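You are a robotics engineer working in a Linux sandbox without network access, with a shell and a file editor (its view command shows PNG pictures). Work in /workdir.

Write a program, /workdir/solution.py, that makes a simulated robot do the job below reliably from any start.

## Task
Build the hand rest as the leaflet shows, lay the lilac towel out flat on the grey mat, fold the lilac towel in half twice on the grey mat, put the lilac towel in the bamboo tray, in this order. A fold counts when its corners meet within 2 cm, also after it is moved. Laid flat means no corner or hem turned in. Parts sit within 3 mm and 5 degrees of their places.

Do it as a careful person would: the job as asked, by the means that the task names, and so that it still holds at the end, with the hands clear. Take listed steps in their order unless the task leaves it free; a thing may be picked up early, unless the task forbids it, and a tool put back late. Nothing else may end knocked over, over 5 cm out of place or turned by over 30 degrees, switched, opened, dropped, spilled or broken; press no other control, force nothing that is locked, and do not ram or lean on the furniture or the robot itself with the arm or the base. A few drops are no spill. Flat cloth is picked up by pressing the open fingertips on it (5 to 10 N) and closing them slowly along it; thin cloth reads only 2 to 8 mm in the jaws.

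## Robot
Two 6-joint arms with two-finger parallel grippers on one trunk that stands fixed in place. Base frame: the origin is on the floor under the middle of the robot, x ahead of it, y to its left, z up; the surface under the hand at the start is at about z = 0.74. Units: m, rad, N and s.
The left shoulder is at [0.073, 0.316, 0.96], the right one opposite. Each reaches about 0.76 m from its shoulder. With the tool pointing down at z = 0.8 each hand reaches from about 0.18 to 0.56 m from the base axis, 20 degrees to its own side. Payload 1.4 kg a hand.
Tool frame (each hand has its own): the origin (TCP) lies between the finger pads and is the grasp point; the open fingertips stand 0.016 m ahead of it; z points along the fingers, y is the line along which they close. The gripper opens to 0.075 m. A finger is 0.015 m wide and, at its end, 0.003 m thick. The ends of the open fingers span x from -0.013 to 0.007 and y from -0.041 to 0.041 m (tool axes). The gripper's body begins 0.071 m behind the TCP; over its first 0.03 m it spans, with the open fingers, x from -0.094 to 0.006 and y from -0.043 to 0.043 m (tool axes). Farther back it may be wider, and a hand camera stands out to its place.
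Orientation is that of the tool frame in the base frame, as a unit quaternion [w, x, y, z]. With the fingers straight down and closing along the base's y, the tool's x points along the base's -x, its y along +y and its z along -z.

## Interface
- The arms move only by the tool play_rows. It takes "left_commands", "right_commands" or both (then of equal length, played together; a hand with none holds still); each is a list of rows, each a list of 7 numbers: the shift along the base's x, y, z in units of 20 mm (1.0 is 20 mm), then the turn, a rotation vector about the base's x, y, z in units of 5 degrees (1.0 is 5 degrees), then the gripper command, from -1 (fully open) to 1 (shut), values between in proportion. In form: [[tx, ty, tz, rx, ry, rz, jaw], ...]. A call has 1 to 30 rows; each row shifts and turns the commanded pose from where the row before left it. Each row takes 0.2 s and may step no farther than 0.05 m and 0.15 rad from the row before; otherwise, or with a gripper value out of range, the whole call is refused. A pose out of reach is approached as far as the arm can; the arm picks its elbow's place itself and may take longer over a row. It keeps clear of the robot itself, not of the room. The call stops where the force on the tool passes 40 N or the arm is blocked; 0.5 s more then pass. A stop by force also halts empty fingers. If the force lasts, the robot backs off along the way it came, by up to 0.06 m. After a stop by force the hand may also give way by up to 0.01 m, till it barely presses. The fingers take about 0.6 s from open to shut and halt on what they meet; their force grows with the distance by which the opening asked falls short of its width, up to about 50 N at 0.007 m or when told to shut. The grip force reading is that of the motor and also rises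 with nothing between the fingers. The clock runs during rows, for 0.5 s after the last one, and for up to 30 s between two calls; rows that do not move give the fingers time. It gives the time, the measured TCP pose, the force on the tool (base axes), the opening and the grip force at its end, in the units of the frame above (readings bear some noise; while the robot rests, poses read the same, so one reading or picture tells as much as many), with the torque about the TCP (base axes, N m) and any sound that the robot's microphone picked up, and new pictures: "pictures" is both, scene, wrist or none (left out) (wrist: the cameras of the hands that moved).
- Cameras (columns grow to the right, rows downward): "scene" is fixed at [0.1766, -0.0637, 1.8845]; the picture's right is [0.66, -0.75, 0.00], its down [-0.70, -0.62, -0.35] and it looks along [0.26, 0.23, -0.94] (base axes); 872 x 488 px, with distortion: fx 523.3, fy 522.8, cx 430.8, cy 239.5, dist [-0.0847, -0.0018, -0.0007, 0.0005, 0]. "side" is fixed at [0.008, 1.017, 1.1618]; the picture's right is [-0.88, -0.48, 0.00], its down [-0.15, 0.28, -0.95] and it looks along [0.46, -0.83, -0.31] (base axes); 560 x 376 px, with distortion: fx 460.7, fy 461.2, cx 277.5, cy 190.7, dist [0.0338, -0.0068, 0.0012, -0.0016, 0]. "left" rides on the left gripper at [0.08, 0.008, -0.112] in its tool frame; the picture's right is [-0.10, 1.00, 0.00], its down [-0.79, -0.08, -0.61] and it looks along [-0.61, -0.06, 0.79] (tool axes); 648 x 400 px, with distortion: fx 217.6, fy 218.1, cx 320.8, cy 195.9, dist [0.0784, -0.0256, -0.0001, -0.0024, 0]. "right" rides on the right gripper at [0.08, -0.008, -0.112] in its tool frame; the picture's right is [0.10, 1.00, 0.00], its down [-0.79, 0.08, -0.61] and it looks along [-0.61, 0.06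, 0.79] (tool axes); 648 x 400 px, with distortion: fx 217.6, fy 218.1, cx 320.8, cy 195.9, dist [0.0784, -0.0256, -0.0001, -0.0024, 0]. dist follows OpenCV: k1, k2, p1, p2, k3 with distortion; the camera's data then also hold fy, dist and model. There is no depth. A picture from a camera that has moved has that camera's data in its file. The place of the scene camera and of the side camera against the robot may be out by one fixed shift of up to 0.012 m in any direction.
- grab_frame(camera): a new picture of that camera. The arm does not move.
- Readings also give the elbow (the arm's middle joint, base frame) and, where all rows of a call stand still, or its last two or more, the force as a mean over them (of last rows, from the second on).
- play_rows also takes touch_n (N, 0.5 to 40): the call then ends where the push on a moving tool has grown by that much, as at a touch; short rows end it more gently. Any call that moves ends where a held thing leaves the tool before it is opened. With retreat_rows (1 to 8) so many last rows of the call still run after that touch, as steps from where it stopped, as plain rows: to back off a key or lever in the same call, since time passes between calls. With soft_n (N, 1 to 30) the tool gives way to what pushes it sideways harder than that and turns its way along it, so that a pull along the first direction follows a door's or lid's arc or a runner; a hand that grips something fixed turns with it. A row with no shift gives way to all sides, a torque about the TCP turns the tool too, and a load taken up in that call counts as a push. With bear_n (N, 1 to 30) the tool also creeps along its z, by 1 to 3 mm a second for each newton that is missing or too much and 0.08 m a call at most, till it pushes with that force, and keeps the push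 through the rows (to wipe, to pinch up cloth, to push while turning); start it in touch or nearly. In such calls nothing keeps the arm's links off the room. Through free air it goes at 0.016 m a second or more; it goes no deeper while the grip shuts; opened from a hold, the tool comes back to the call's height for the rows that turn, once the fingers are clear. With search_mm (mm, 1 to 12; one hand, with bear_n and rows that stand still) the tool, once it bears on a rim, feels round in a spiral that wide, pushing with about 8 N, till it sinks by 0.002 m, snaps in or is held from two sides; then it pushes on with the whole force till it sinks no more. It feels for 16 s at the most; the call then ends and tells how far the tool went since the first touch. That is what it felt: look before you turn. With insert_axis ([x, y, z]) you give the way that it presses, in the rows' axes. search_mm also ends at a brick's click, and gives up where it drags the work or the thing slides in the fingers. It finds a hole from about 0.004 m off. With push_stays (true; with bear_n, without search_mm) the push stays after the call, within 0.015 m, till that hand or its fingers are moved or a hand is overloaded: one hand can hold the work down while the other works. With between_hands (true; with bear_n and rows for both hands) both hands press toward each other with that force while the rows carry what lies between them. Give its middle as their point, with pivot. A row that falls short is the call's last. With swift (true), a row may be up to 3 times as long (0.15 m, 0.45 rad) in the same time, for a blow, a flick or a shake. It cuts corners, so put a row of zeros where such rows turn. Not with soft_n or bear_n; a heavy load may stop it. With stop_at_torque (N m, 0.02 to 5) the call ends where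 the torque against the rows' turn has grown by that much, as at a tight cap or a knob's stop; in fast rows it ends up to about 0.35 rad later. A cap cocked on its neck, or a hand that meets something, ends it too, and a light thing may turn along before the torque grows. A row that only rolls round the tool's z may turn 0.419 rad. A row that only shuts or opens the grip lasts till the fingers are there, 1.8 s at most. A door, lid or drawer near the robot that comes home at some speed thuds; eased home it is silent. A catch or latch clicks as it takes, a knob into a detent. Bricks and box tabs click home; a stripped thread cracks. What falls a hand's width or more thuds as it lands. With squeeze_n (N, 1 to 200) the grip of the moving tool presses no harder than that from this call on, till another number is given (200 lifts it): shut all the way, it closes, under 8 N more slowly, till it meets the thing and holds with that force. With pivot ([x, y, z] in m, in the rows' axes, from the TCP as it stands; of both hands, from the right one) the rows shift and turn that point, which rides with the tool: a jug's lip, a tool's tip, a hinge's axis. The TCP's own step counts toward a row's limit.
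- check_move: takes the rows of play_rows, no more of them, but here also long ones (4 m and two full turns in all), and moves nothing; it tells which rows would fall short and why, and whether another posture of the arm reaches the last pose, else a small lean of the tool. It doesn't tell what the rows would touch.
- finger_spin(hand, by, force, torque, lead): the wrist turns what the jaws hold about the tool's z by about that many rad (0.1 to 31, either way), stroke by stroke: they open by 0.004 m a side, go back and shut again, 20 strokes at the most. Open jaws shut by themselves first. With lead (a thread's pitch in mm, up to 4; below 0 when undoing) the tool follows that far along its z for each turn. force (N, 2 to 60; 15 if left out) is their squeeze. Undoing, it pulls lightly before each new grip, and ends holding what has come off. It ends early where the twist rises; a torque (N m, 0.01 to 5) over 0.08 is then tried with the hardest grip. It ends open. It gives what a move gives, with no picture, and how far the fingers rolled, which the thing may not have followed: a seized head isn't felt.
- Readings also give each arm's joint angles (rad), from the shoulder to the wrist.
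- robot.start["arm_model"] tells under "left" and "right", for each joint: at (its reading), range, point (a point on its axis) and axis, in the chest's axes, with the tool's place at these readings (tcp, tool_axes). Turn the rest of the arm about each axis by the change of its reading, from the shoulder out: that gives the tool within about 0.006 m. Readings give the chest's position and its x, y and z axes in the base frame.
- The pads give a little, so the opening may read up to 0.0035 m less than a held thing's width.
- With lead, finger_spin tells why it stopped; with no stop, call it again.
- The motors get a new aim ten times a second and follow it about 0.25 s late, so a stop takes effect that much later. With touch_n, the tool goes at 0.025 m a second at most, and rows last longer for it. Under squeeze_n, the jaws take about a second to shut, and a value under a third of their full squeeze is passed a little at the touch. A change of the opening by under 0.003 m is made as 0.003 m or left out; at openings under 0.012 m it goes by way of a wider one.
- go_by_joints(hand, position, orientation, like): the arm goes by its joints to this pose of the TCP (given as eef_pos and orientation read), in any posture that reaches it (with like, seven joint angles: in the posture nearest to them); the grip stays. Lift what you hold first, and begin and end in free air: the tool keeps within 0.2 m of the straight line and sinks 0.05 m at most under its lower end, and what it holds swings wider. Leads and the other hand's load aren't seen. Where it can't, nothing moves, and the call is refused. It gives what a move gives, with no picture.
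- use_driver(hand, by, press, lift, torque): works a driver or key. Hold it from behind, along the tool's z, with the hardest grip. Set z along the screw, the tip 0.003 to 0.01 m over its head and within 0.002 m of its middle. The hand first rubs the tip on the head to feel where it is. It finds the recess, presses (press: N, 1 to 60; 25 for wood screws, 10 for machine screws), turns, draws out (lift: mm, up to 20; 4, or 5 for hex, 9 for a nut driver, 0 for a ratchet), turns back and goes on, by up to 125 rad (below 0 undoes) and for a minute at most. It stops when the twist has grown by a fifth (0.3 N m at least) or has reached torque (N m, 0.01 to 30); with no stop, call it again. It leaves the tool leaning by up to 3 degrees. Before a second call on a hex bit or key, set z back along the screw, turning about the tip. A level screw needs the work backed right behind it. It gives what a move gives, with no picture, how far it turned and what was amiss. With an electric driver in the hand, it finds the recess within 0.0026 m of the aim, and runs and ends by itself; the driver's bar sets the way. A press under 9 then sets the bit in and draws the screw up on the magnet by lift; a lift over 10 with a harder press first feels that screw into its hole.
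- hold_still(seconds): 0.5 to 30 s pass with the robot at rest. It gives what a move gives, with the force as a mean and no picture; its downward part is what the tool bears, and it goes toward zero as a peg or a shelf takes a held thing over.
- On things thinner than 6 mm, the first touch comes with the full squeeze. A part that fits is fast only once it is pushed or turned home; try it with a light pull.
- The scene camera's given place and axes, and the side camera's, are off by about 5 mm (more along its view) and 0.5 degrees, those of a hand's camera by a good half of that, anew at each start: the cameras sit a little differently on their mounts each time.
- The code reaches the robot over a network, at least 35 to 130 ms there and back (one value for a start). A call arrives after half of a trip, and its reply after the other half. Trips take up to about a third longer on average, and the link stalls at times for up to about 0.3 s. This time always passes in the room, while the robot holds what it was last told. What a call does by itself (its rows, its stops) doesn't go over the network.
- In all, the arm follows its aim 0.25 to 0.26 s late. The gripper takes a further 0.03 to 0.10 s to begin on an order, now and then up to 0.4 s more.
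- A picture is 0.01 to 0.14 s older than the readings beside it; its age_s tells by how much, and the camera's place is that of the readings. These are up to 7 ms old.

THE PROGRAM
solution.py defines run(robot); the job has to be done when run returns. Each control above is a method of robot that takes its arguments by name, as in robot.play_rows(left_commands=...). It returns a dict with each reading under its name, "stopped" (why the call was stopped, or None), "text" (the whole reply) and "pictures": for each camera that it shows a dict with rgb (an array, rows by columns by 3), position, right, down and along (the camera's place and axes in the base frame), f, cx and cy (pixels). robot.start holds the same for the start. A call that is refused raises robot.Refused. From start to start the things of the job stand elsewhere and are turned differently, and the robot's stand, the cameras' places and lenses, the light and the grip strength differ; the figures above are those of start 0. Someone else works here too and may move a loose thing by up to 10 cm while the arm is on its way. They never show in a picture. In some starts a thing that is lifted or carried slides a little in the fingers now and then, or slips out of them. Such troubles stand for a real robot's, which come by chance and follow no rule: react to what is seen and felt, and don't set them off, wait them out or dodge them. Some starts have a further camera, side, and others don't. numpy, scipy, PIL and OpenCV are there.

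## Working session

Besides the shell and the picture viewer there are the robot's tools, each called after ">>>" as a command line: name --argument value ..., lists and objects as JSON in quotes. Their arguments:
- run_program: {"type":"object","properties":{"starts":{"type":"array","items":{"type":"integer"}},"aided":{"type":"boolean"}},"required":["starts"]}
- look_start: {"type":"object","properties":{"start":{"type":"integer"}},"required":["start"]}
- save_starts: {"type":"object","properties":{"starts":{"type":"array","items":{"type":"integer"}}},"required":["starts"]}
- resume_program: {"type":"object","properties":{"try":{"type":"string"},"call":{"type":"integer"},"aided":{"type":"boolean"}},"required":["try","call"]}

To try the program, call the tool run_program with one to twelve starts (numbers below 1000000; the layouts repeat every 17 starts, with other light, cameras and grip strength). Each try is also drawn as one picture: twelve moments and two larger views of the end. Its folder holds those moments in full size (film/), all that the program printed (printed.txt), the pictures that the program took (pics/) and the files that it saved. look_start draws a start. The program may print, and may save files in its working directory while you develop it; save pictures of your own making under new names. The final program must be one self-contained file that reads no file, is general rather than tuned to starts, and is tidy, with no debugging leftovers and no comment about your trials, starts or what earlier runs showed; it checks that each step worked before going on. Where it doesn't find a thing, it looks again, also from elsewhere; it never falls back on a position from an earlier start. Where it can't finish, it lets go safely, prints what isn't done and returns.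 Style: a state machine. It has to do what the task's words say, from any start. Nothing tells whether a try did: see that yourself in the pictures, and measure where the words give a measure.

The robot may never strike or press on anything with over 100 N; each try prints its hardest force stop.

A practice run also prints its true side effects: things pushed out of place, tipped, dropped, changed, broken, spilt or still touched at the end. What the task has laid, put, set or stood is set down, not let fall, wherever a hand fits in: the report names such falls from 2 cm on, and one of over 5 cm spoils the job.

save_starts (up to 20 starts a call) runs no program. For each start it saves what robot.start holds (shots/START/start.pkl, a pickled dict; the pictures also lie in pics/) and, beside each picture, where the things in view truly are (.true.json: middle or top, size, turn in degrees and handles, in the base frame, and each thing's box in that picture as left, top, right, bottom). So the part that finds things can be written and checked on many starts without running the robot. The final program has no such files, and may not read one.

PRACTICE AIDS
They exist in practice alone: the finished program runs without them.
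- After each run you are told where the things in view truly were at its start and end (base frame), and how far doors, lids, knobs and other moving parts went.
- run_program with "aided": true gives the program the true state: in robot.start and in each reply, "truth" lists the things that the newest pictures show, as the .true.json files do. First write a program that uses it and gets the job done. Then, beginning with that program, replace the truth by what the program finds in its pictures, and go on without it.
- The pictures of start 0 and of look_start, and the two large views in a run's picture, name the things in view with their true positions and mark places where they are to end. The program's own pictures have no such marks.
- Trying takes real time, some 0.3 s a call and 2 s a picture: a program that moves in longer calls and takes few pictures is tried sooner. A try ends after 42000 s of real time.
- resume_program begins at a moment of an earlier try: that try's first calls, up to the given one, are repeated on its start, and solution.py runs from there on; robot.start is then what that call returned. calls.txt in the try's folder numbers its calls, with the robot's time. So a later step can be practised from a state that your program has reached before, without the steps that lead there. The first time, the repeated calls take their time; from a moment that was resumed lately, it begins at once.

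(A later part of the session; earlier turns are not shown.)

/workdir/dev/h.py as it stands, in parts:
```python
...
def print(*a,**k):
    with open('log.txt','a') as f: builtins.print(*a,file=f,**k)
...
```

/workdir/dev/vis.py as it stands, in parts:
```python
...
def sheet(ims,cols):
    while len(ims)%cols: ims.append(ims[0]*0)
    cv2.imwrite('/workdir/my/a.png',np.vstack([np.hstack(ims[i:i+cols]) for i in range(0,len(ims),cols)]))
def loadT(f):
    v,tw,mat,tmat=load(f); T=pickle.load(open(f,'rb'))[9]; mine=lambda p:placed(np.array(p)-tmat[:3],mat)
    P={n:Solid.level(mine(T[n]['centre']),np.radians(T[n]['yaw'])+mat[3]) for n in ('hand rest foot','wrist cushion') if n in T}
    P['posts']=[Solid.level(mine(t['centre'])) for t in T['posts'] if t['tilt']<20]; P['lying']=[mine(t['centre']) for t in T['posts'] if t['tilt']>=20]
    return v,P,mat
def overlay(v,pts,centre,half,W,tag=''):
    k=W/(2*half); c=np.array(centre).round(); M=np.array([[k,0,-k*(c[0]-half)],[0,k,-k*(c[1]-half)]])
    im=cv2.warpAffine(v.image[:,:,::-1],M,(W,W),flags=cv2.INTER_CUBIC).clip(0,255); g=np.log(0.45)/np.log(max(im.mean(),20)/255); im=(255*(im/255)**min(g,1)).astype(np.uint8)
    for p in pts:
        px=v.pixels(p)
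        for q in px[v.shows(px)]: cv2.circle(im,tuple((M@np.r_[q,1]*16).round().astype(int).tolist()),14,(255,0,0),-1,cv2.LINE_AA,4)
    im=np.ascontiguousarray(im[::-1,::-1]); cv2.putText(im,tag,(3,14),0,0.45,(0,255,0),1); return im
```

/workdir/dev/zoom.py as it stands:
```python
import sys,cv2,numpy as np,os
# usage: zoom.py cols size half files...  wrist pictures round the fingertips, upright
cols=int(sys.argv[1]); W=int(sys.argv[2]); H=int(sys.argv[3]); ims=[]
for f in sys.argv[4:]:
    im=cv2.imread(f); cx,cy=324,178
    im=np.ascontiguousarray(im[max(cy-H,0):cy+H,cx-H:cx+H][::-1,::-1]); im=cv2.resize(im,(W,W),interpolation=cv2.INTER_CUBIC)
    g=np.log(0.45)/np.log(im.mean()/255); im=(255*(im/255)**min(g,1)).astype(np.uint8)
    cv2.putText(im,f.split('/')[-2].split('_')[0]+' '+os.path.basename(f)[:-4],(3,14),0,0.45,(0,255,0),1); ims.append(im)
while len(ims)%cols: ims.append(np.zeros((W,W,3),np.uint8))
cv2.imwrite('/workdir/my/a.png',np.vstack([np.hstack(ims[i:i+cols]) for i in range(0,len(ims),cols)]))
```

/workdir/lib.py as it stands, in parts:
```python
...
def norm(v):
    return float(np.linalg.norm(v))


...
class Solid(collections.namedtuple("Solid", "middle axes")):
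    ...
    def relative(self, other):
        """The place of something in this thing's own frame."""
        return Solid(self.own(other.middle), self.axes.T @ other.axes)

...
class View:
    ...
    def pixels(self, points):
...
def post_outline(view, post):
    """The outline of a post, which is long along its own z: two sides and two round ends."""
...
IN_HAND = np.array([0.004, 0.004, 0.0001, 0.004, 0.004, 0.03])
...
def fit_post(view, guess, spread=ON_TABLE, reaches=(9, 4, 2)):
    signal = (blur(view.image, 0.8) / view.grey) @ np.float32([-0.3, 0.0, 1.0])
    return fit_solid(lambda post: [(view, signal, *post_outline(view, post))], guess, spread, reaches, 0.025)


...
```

```bash
cd /workdir && for k in 7 12 4; do echo == $k; grep -v "^     T\| t=" runs/025_start$k/log.txt | cut -c1-150 | head -34; done
```

```text
== 7
CALL 2 [False, False, False] [1, 1, 1]
costs [0.99 0.25 0.04]
[4] foot <455.2 246.6 746.6 | 0.2 0.4 14.4> 0.8125 plan(from <452.1 246.4 749.0 | 0.0 0.0 14.5> to <425.4 514.1 749.0 | 0.0 0.0 15.0> lift 0.09 cost 0
TROUBLE the foot is not in the hand
CALL 18 [False, False, False] [1, 1, 1]
costs [0.97 0.25 0.04]
[20] foot <456.7 248.1 746.9 | 0.2 0.4 13.4> 0.8137 plan(from <453.3 248.3 749.0 | 0.0 0.0 13.7> to <425.4 514.1 749.0 | 0.0 0.0 15.0> lift 0.09 cost 
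TROUBLE the foot is not in the hand
CALL 34 [False, False, False] [1, 1, 1]
costs [0.95 0.25 0.04]
[36] foot <457.4 249.4 746.8 | 0.2 0.3 12.6> 0.8075 plan(from <454.6 249.7 749.0 | 0.0 0.0 12.7> to <425.4 514.1 749.0 | 0.0 0.0 15.0> lift 0.09 cost 
CALL 54 [False, False, False] [1, 1, 1]
costs [0.03 0.17 0.03]
[56] post <325.3 424.7 772.5 | 0.0 0.0 0.0> plan(from <323.4 424.1 772.5 | 0.0 0.0 25.2> to <491.2 531.5 780.0 | 0.0 0.0 28.2> lift 0.035 cost 0.10 w 
[64] over <425.5 516.1 750.2 | 0.1 -0.0 15.2> 0.9894 <0.2 0.0 0.0 | 0.0 0.1 -0.0> 0.7879
[70] touched 0.0015
[71] pressed -0.0009993 [-1.8 -0.5 -1. ]
CALL 76 [False, False, True] [1, 1]
costs [0 0 0]
[78] post <294.6 335.6 772.5 | -0.0 -0.0 -0.0> plan(from <290.4 334.1 772.5 | 0.0 0.0 8.4> to <423.5 513.1 780.0 | 0.0 0.0 30.4> lift 0.035 cost 0.00 
[87] over <427.0 514.6 749.8 | 0.0 -0.1 14.9> 0.9902 <-4.1 1.0 -0.0 | -0.0 0.0 0.0> 0.6176
[90] touched 0.01504
[91] pressed 0.01425 [-0.6  0.5 14.3]
[94] over <426.9 515.1 750.7 | 0.0 -0.1 15.0> 0.989 <-5.5 1.4 -0.0 | -0.0 0.0 0.0> 0.561
[100] touched 0.01049
[101] pressed 0.009487 [-0.7 -0.3  9.5]
[104] over <426.2 515.9 750.9 | -0.0 -0.1 15.1> 1 <-5.0 1.7 -0.0 | -0.1 -0.0 0.0> 0.6744
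[109] touched 0.01088
[110] pressed 0.009339 [0.6 0.1 9.3]
[113] over <425.6 514.9 751.0 | 0.0 -0.3 15.0> 0.9655 <-5.1 -0.1 -0.0 | 0.0 0.0 -0.0> 0.4681
[117] touched 0.0105
[118] pressed 0.009191 [0.  0.8 9.2]
TROUBLE the post would not go into its hole
CALL 128 [False, False, True] [1, 1]
== 12
CALL 2 [False, False, False] [1, 1, 1]
costs [0.48 0.04 0.04]
[4] foot <413.3 348.6 747.7 | 0.1 0.3 4.6> 0.7736 plan(from <410.0 348.3 749.0 | 0.0 -0.0 5.3> to <425.1 419.2 749.0 | 0.0 0.0 15.0> lift 0.012 cost 0
CALL 17 [False, False, False] [1, 1, 1]
costs [0.01 0.15 0.05]
[19] post <281.2 354.7 772.6 | -0.0 0.0 -0.0> plan(from <278.1 353.2 772.5 | 0.0 0.0 13.7> to <490.4 437.8 780.0 | 0.0 0.0 17.8> lift 0.035 cost 0.00 
[29] over <424.5 421.9 751.3 | 0.0 -0.1 15.4> 1 <-0.6 0.1 -0.0 | 0.0 0.0 -0.0> 0.6562
[35] touched 0.01322
[36] pressed 0.0108 [ 1.8  0.8 10.8]
[39] over <423.8 420.6 751.0 | 0.1 -0.1 15.1> 0.9247 <-0.1 -0.4 0.0 | 0.0 0.0 0.0> 0.5625
[45] touched 0.0009966
[46] pressed -0.0009016 [-1.   0.5 -0.9]
CALL 51 [False, False, True] [1, 1]
costs [0 0 0]
[53] post <400.7 260.6 772.6 | 0.0 0.0 -0.0> plan(from <401.1 260.2 772.5 | 0.0 0.0 -6.7> to <422.7 419.4 779.9 | 0.0 0.0 18.2> lift 0.035 cost 0.00 w
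[64] over <425.7 420.6 749.9 | -0.0 0.0 15.1> 1 <-5.3 1.2 -0.0 | 0.0 0.0 0.0> 0.4722
[70] touched 0.01178
[71] pressed 0.01128 [-0.3  0.3 11.3]
[74] over <426.2 420.2 750.6 | -0.0 0.0 15.0> 1 <-5.5 -0.0 -0.0 | 0.0 0.0 0.0> 0.6667
[80] touched 0.01064
[81] pressed 0.009711 [-1.  -0.5  9.7]
[84] over <425.5 420.5 751.0 | -0.2 -0.1 15.1> 1 <-5.2 1.3 -0.0 | 0.0 0.0 -0.0> 0.5952
[88] touched 0.01005
[89] pressed 0.009386 [-0.4 -0.1  9.4]
[92] over <425.7 420.2 750.9 | -0.2 -0.2 15.1> 1 <-4.9 0.6 0.0 | -0.1 0.1 -0.0> 0.7234
[98] touched 0.01064
[99] pressed 0.009542 [0.1 0.3 9.5]
TROUBLE the post would not go into its hole
CALL 109 [False, False, True] [1, 1]
costs [0 0 0]
[111] post <420.2 256.1 772.5 | -0.0 0.0 -0.0> plan(from <422.1 257.2 772.5 | 0.0 0.0 -6.7> to <422.7 419.4 779.9 | 0.0 0.0 18.2> lift 0.035 cost 0.00
[120] over <425.4 421.3 749.7 | -0.0 0.0 15.3> 1 <-4.4 0.4 -0.0 | 0.0 0.0 -0.0> 0.6
[124] touched 0.01067
[125] pressed 0.01007 [ 0.4  0.1 10.1]
== 4
CALL 2 [False, False, False] [1, 1, 1]
costs [0.8  0.13 0.08]
[4] foot <417.5 243.9 749.7 | 0.2 0.4 3.0> 0.8113 plan(from <414.7 245.2 749.0 | 0.0 0.0 3.0> to <373.5 550.6 749.0 | 0.0 0.0 15.0> lift 0.09 cost 0.0
CALL 19 [False, False, False] [1, 1, 1]
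costs [0.04 0.04 0.02]
[21] post <241.8 474.5 772.6 | -0.0 0.1 0.0> plan(from <238.5 472.6 772.5 | 0.0 0.0 44.0> to <437.3 568.3 780.0 | 0.0 0.0 35.4> lift 0.035 cost 0.20 w
[29] over <372.8 553.0 754.8 | 0.3 -0.2 14.4> 1 <-4.1 0.1 0.0 | 0.0 0.0 0.0> 0.6757
[34] touched 0.008783
[35] pressed 0.00785 [0.6 0.3 7.8]
[38] over <370.2 553.2 756.4 | 0.4 -0.4 14.5> 1 <7.3 -0.0 -0.0 | -0.0 0.1 -0.0> 0.7353
[44] touched 0.00715
[45] pressed 0.004985 [-1.  -0.1  5. ]
TROUBLE the post is not in the hand
CALL 52 [False, False, True] [1, 1]
costs [0 0 0]
[54] post None plan(from <461.0 586.0 790.5 | 0.0 0.0 35.5> to <301.7 533.4 780.0 | 0.0 0.0 44.0> lift 0.09 cost 0.40 w 0.021)
TROUBLE the post is not where it was
CALL 57 [False, False, True] [1, 1]
costs [0 0 0]
[59] post None plan(from <461.0 586.0 790.5 | 0.0 0.0 35.5> to <301.7 533.4 780.0 | 0.0 0.0 44.0> lift 0.09 cost 0.40 w 0.021)
TROUBLE the post is not where it was
CALL 62 [False, False, True] [1, 1]
costs [0 0 0]
[64] post <299.9 404.2 772.6 | -0.0 0.0 0.0> plan(from <298.5 400.6 772.5 | 0.0 0.0 22.9> to <369.5 550.6 780.0 | 0.0 0.0 39.0> lift 0.035 cost 0.00 w
TROUBLE the post is not in the hand
CALL 74 [False, False, True] [1, 1]
costs [0 0 0]
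[76] post None plan(from <461.0 586.0 790.5 | 0.0 0.0 35.5> to <301.7 533.3 780.0 | 0.0 0.0 44.0> lift 0.09 cost 0.40 w 0.021)
TROUBLE the post is not where it was
CALL 79 [False, False, True] [1, 1]
costs [0 0 0]
[81] post <309.0 402.8 772.6 | -0.0 0.0 0.0> plan(from <304.5 403.6 772.5 | 0.0 0.0 23.0> to <369.6 550.6 780.0 | 0.0 0.0 39.0> lift 0.035 cost 0.00 w
[92] over <370.9 554.2 754.4 | 0.2 0.1 14.8> 0.9911 <-2.9 0.5 -0.0 | 0.0 0.0 -0.0> 0.5143
[97] touched -0.001884
```

```bash
cd /workdir && ls runs/025_start7/*over*.pkl | head -5; ls runs/025_start4/*over*.pkl | head -3; cat > dev/t_hp.py <<'EOF'
from vis import *
ims=[]
for f in sorted(glob.glob('runs/025_start7/*over*.pkl'))[:3]+sorted(glob.glob('runs/025_start4/*over*.pkl'))[:1]:
    v,P,mat=loadT(f)
    p=min(P['posts'],key=lambda p:norm(v.pixels(p.middle)-[324,190]))
    q,sh=fit_post(v,p,IN_HAND)
    print(f,p.middle,(p.relative(q).middle*1000).round(1),sh)
    ims.append(overlay(v,[post_outline(v,p)[0]],v.pixels(p.middle),60,330,'truth'))
    ims.append(overlay(v,[post_outline(v,q)[0]],v.pixels(p.middle),60,330,'fit'))
sheet(ims,4)
EOF
python3 dev/t_hp.py;  grep -A1 -E "^\[(8[0-9]|9[0-9]) t=" runs/025_start7/log.txt | cut -c1-170; head -12 runs/025_start7/log.txt | cut -c1-170
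```

```text
runs/025_start7/s11_over_left.pkl
runs/025_start7/s15_over_left.pkl
runs/025_start7/s17_over_left.pkl
runs/025_start7/s19_over_left.pkl
runs/025_start7/s21_over_left.pkl
runs/025_start4/s05_over_left.pkl
runs/025_start4/s07_over_left.pkl
runs/025_start4/s21_over_left.pkl
runs/025_start7/s11_over_left.pkl [0.491 0.528 0.803] [-5.2  2.2 -0. ] 0.6111111111111112
runs/025_start7/s15_over_left.pkl [0.423 0.513 0.801] [-2.7 -0.9 -0. ] 0.5833333333333334
runs/025_start7/s17_over_left.pkl [0.431 0.516 0.798] [-9.2 -2.4 -0. ] 0.4878048780487805
runs/025_start4/s05_over_left.pkl [0.435 0.567 0.801] [0.9 0.6 0. ] 0.5789473684210527
[83 t=138.0 real=156] took   l p=[291 337 777] w=20.8 f=[0 0 1]
     T  st foot(424 511 749 y-165 t0) cushion(520 426 760 y13 t0) (293 334 773 t0) (492 531 780 t0) (311 253 772 t0)
--
[88 t=142.6 real=163] over   l p=[420 512 811] w=20.8 f=[0 0 0]
     T  st foot(424 511 749 y-165 t0) cushion(520 426 760 y13 t0) (423 513 801 t2) (492 531 780 t0) (311 253 772 t0)
--
[92 t=147.1 real=168] pressed   l p=[427 516 800] w=20.8 f=[1 1 7]
     T  st foot(424 511 749 y-165 t0) cushion(520 426 760 y13 t0) (431 516 791 t2) (492 531 780 t0) (311 253 772 t0)
--
[95 t=148.3 real=172] over   l p=[428 516 809] w=20.8 f=[ 2  0 -1]
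     T  st foot(424 511 749 y-165 t0) cushion(520 426 760 y13 t0) (431 516 798 t2) (492 531 780 t0) (311 253 772 t0)
CALL 2 [False, False, False] [1, 1, 1]
     T  st foot(453 246 749 y-165 t0) cushion(520 426 760 y13 t0) (292 334 772 t0) (323 422 772 t0) (311 253 772 t0)
costs [0.99 0.25 0.04]
[4] foot <455.2 246.6 746.6 | 0.2 0.4 14.4> 0.8125 plan(from <452.1 246.4 749.0 | 0.0 0.0 14.5> to <425.4 514.1 749.0 | 0.0 0.0 15.0> lift 0.09 cost 0.00 w 0.053)
[12 t=24.1 real=28] took   l p=[488 258 747] w=53.3 f=[-1  0  5]
     T  st foot(453 246 749 y-165 t0) cushion(520 426 760 y13 t0) (292 334 772 t0) (323 422 772 t0) (311 253 772 t0)
TROUBLE the foot is not in the hand
[16 t=29.8 real=33]    l p=[488 258 866] w=65.1 f=[0 0 0]
CALL 18 [False, False, False] [1, 1, 1]
     T  st foot(454 248 749 y-166 t0) cushion(520 426 760 y13 t0) (292 334 772 t0) (323 422 772 t0) (311 253 772 t0)
costs [0.97 0.25 0.04]
[20] foot <456.7 248.1 746.9 | 0.2 0.4 13.4> 0.8137 plan(from <453.3 248.3 749.0 | 0.0 0.0 13.7> to <425.4 514.1 749.0 | 0.0 0.0 15.0> lift 0.09 cost 0.00 w 0.053)
```

View /workdir/my/a.png

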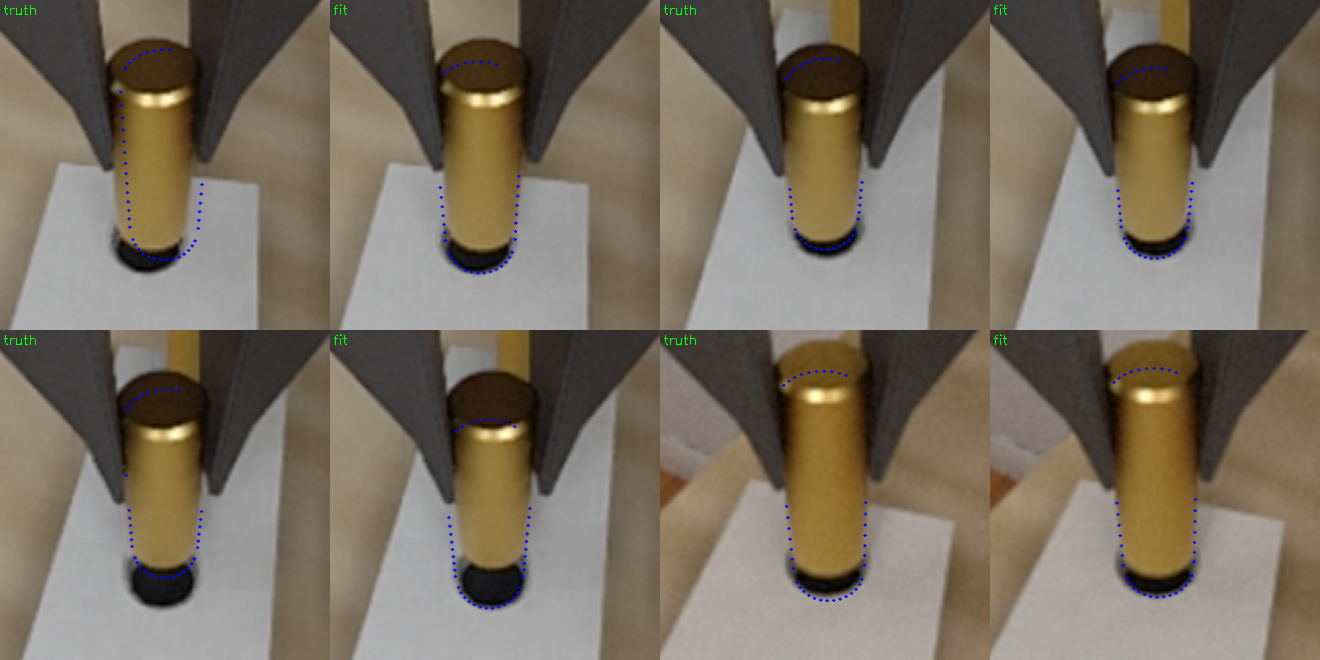

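```bash
cd /workdir && awk '/^--- (11|13|14|27|29) /{p=1} /^--- /{if(!($2==11||$2==13||$2==14||$2==27||$2==29))p=0} p' runs/025_start7/texts.txt | grep -E "^---|left_eef|left_width|left_finger|top|left_force|sound|held|left the" | cut -c1-200; echo; grep -v "^     T\| t=" runs/025_start9/log.txt | cut -c1-150 | grep -v "touched\|over <" | head -60; tail -22 runs/025_start9/log.txt | cut -c1-170
```

```text
--- 11 play_rows {'left_commands': 1, 'squeeze_n': 45}
left_eef_pos: [0.475, 0.258, 0.7645]
left_force: [-0.8, 0.6, 3.7]
left_width: 0.0533
left_finger_force: 37.4
--- 13 play_rows {'left_commands': 5}
left_eef_pos: [0.4762, 0.2589, 0.8536]
left_force: [1.3, -0.7, -1.4]
left_width: 0.0063
left_finger_force: 0.0
--- 14 play_rows {'left_commands': 4}
left_eef_pos: [0.4764, 0.2587, 0.8536]
left_force: [-1.5, -0.7, 0.4]
left_width: 0.0651
left_finger_force: 0.1
--- 27 play_rows {'left_commands': 1, 'squeeze_n': 45}
left_eef_pos: [0.4766, 0.2579, 0.7652]
left_force: [-2.3, 1.0, 2.2]
left_width: 0.0529
left_finger_force: 36.1
--- 29 play_rows {'left_commands': 5}
left_eef_pos: [0.4766, 0.2581, 0.8415]
left_force: [-0.8, 0.6, -0.5]
left_width: 0.0298
left_finger_force: 0.1
stopped in row 5 (left hand): the held thing left the tool; the commanded pose is now the measured one

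CALL 2 [False, False, False] [1, 1, 1]
costs [1.4  0.09 0.06]
[4] foot <354.4 191.9 746.0 | 0.1 0.4 38.2> 0.7812 plan(from <351.7 192.9 749.0 | 0.0 0.0 38.0> to <377.7 333.9 749.0 | 0.0 0.0 0.0> lift 0.09 cost 0.
CALL 22 [False, False, False] [1, 1, 1]
costs [0.01 0.05 0.03]
[24] post <323.6 412.1 772.5 | 0.0 -0.0 -0.0> plan(from <323.7 411.9 772.5 | 0.0 0.0 23.0> to <448.2 334.0 780.0 | 0.0 0.0 5.0> lift 0.035 cost 0.00 w
[41] pressed 0.01321 [ 0.4  0.7 13.2]
[50] pressed 0.00987 [0.2 0.4 9.9]
[58] pressed 0.009958 [-1.1 -0.1 10. ]
[68] pressed 0.009479 [-0.1  0.1  9.5]
TROUBLE the post would not go into its hole
CALL 80 [False, False, False] [1, 1, 1]
costs [0.01 0.01 0.01]
[82] post <342.3 416.8 772.4 | 0.0 -0.0 -0.0> plan(from <341.7 417.9 772.5 | 0.0 0.0 22.7> to <448.2 334.0 780.0 | 0.0 0.0 5.0> lift 0.035 cost 0.00 w
[100] pressed 0.01349 [-0.5  0.8 13.5]
[110] pressed 0.01018 [ 0.4 -0.1 10.2]
[118] pressed 0.009931 [ 0.  -0.3  9.9]
[128] pressed 0.009079 [-0.2  0.5  9.1]
TROUBLE the post would not go into its hole
CALL 138 [False, False, False] [1, 1, 1]
costs [0.01 0.01 0.01]
[140] post <358.9 424.3 772.4 | 0.0 -0.0 -0.0> plan(from <359.7 423.9 772.5 | 0.0 0.0 22.5> to <448.2 334.0 780.0 | 0.0 0.0 5.0> lift 0.035 cost 0.00 
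[155] pressed 0.01359 [ 1.   0.2 13.6]
[165] pressed 0.00975 [ 0.6 -0.5  9.8]
[173] pressed 0.009732 [-0.5 -0.5  9.7]
[183] pressed 0.009295 [-0.1 -0.6  9.3]
TROUBLE the post would not go into its hole
CALL 195 [False, False, False] [1, 1, 1]
costs [0.01 0.01 0.01]
[197] post <377.3 431.3 772.4 | 0.0 -0.0 0.0> plan(from <377.7 429.9 772.5 | 0.0 0.0 22.2> to <448.2 334.0 780.0 | 0.0 0.0 5.0> lift 0.035 cost 0.00 w
[215] pressed 0.0008363 [-2.8  0.5  0.8]
CALL 220 [False, False, True] [1, 1]
costs [0 0 0]
[222] post <480.4 241.5 772.5 | -0.0 -0.0 0.0> plan(from <479.7 240.9 772.5 | 0.0 0.0 -8.0> to <308.2 334.4 780.0 | 0.0 0.0 7.9> lift 0.035 cost 0.00 
[238] pressed -0.001351 [-1.9 -0.5 -1.4]
CALL 243 [True, False, True] [1]
costs [0 0 0]
[245] post <545.0 202.1 772.5 | -0.0 -0.0 -0.0> plan(from <545.7 204.9 772.5 | 0.0 0.0 78.9> to <378.2 333.9 780.0 | 0.0 0.0 6.1> lift 0.035 cost 0.08
[261] pressed 0.01046 [ 0.2 -0.1 10.5]
[270] pressed 0.01056 [ 0.2  0.1 10.6]
[278] pressed 0.01025 [-0.8 -0.  10.3]
[286] pressed 0.01056 [ 0.5  0.3 10.6]
TROUBLE the post would not go into its hole
CALL 298 [True, False, True] [1]
costs [0 0 0]
[300] post <554.3 226.9 772.6 | 0.0 -0.0 -0.0> plan(from <554.7 225.9 772.5 | -0.0 -0.0 -116.5> to <378.2 333.9 780.0 | 0.0 0.0 6.1> lift 0.09 cost 0.
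[313] pressed -0.001831 [-1.6  0.1 -1.8]
CALL 318 [True, True, True] []
costs [0 0 0]
[320] foot <378.5 335.2 746.0 | 0.0 -0.1 -0.1> 0.8636
[323] cushion <509.7 453.9 760.3 | 0.1 -0.0 126.1> 0.9231 plan(from <510.2 451.8 760.0 | -0.0 0.0 -53.4> to <378.1 333.7 823.5 | 0.0 0.0 -0.0> lift 0.
[342] pressed -0.001281 [-1.6 -0.8 -1.3]
     T  st foot(378 334 749 y179 t0) cushion(510 451 760 y-54 t0) (308 333 780 t0) (448 333 780 t0) (379 331 808 t1)
[312] touched -0.0001031
[313] pressed -0.001831 [-1.6  0.1 -1.8]
[314 t=357.3 real=414] pressed   l p=[374 335 778] w=21.1 f=[-1  1 13]
     T  st foot(378 334 749 y179 t0) cushion(510 451 760 y-54 t0) (308 333 780 t0) (448 333 780 t0) (379 333 780 t0)
CALL 318 [True, True, True] []
     T  st foot(378 334 749 y179 t0) cushion(510 451 760 y-54 t0) (308 333 780 t0) (448 333 780 t0) (378 333 780 t0)
costs [0 0 0]
[320] foot <378.5 335.2 746.0 | 0.0 -0.1 -0.1> 0.8636
[321 t=368.9 real=426] foot   l p=[356 331 821] w=75.1 f=[0 0 1]
     T  st foot(378 334 749 y179 t0) cushion(510 451 760 y-54 t0) (308 333 780 t0) (448 333 780 t0) (378 333 780 t0)
[323] cushion <509.7 453.9 760.3 | 0.1 -0.0 126.1> 0.9231 plan(from <510.2 451.8 760.0 | -0.0 0.0 -53.4> to <378.1 333.7 823.5 | 0.0 0.0 -0.0> lift 0.09 cost 0.00 w 0.053
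[331 t=381.8 real=436] took   l p=[497 471 744] w=51.4 f=[0 0 0]
     T  st foot(378 334 749 y179 t0) cushion(509 450 760 y-54 t0) (308 333 780 t0) (448 333 780 t0) (378 333 780 t0)
[335] over <-0.2 -0.7 0.0 | 0.0 0.1 0.7> 0.1795
[336 t=387.3 real=447] over   l p=[363 343 829] w=51.4 f=[ 4  6 23]
     T  st foot(378 329 749 y176 t0) cushion(389 344 833 y1 t16) (309 332 779 t0) (444 315 781 t21) (375 326 780 t9)
[341] touched 0.008235
[342] pressed -0.001281 [-1.6 -0.8 -1.3]
[343 t=394.7 real=459] pressed   l p=[355 335 804] w=55.9 f=[1 0 7]
     T  st foot(378 329 749 y176 t0) cushion(379 333 811 y-1 t9) (308 332 779 t0) (437 302 769 t90) (363 309 769 t90)
     T END st foot(378 329 749 y176 t0) cushion(383 338 807 y-3 t25) (309 333 780 t2) (437 302 769 t90) (363 309 769 t90)
```

```bash
cd /workdir && ls runs/025_start9/s*.png | tail -8; python3 dev/zoom.py 3 420 170 $(ls runs/025_start9/s*left.png | tail -4 | head -3);  awk '/^--- /{p=($2>=330&&$2<=334)} p' runs/025_start9/texts.txt | grep -E "^---|left_eef|left_width|left_finger|top|left_force|sound|held|left_mom" | cut -c1-200
```

```text
runs/025_start9/s57_over_left.png
runs/025_start9/s58_pressed_left.png
runs/025_start9/s59_b_scene.png
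runs/025_start9/s60_foot_left.png
runs/025_start9/s61_took_left.png
runs/025_start9/s62_over_left.png
runs/025_start9/s63_pressed_left.png
runs/025_start9/s64_end_scene.png
--- 330 play_rows {'left_commands': 1, 'squeeze_n': 35}
left_eef_pos: [0.5034, 0.4845, 0.7627]
left_force: [0.6, 0.4, 0.8]
left_moment: [0.01, -0.05, -0.02]
left_width: 0.0514
left_finger_force: 28.9
--- 331 grab_frame {'camera': 'left'}
--- 332 play_rows {'left_commands': 5}
left_eef_pos: [0.5035, 0.4844, 0.852]
left_force: [-0.9, 0.6, -1.3]
left_moment: [0.03, 0.04, 0.01]
left_width: 0.0514
left_finger_force: 28.6
--- 333 play_rows {'left_commands': 8}
left_eef_pos: [0.3738, 0.3609, 0.8541]
left_force: [3.2, 4.1, 3.9]
left_moment: [0.06, -0.17, 0.21]
left_width: 0.0514
left_finger_force: 28.9
--- 334 play_rows {'left_commands': 3}
left_eef_pos: [0.368, 0.3564, 0.8475]
left_force: [3.8, 5.6, 23.1]
left_moment: [-0.13, -0.48, 0.3]
left_width: 0.0514
left_finger_force: 29.2
```

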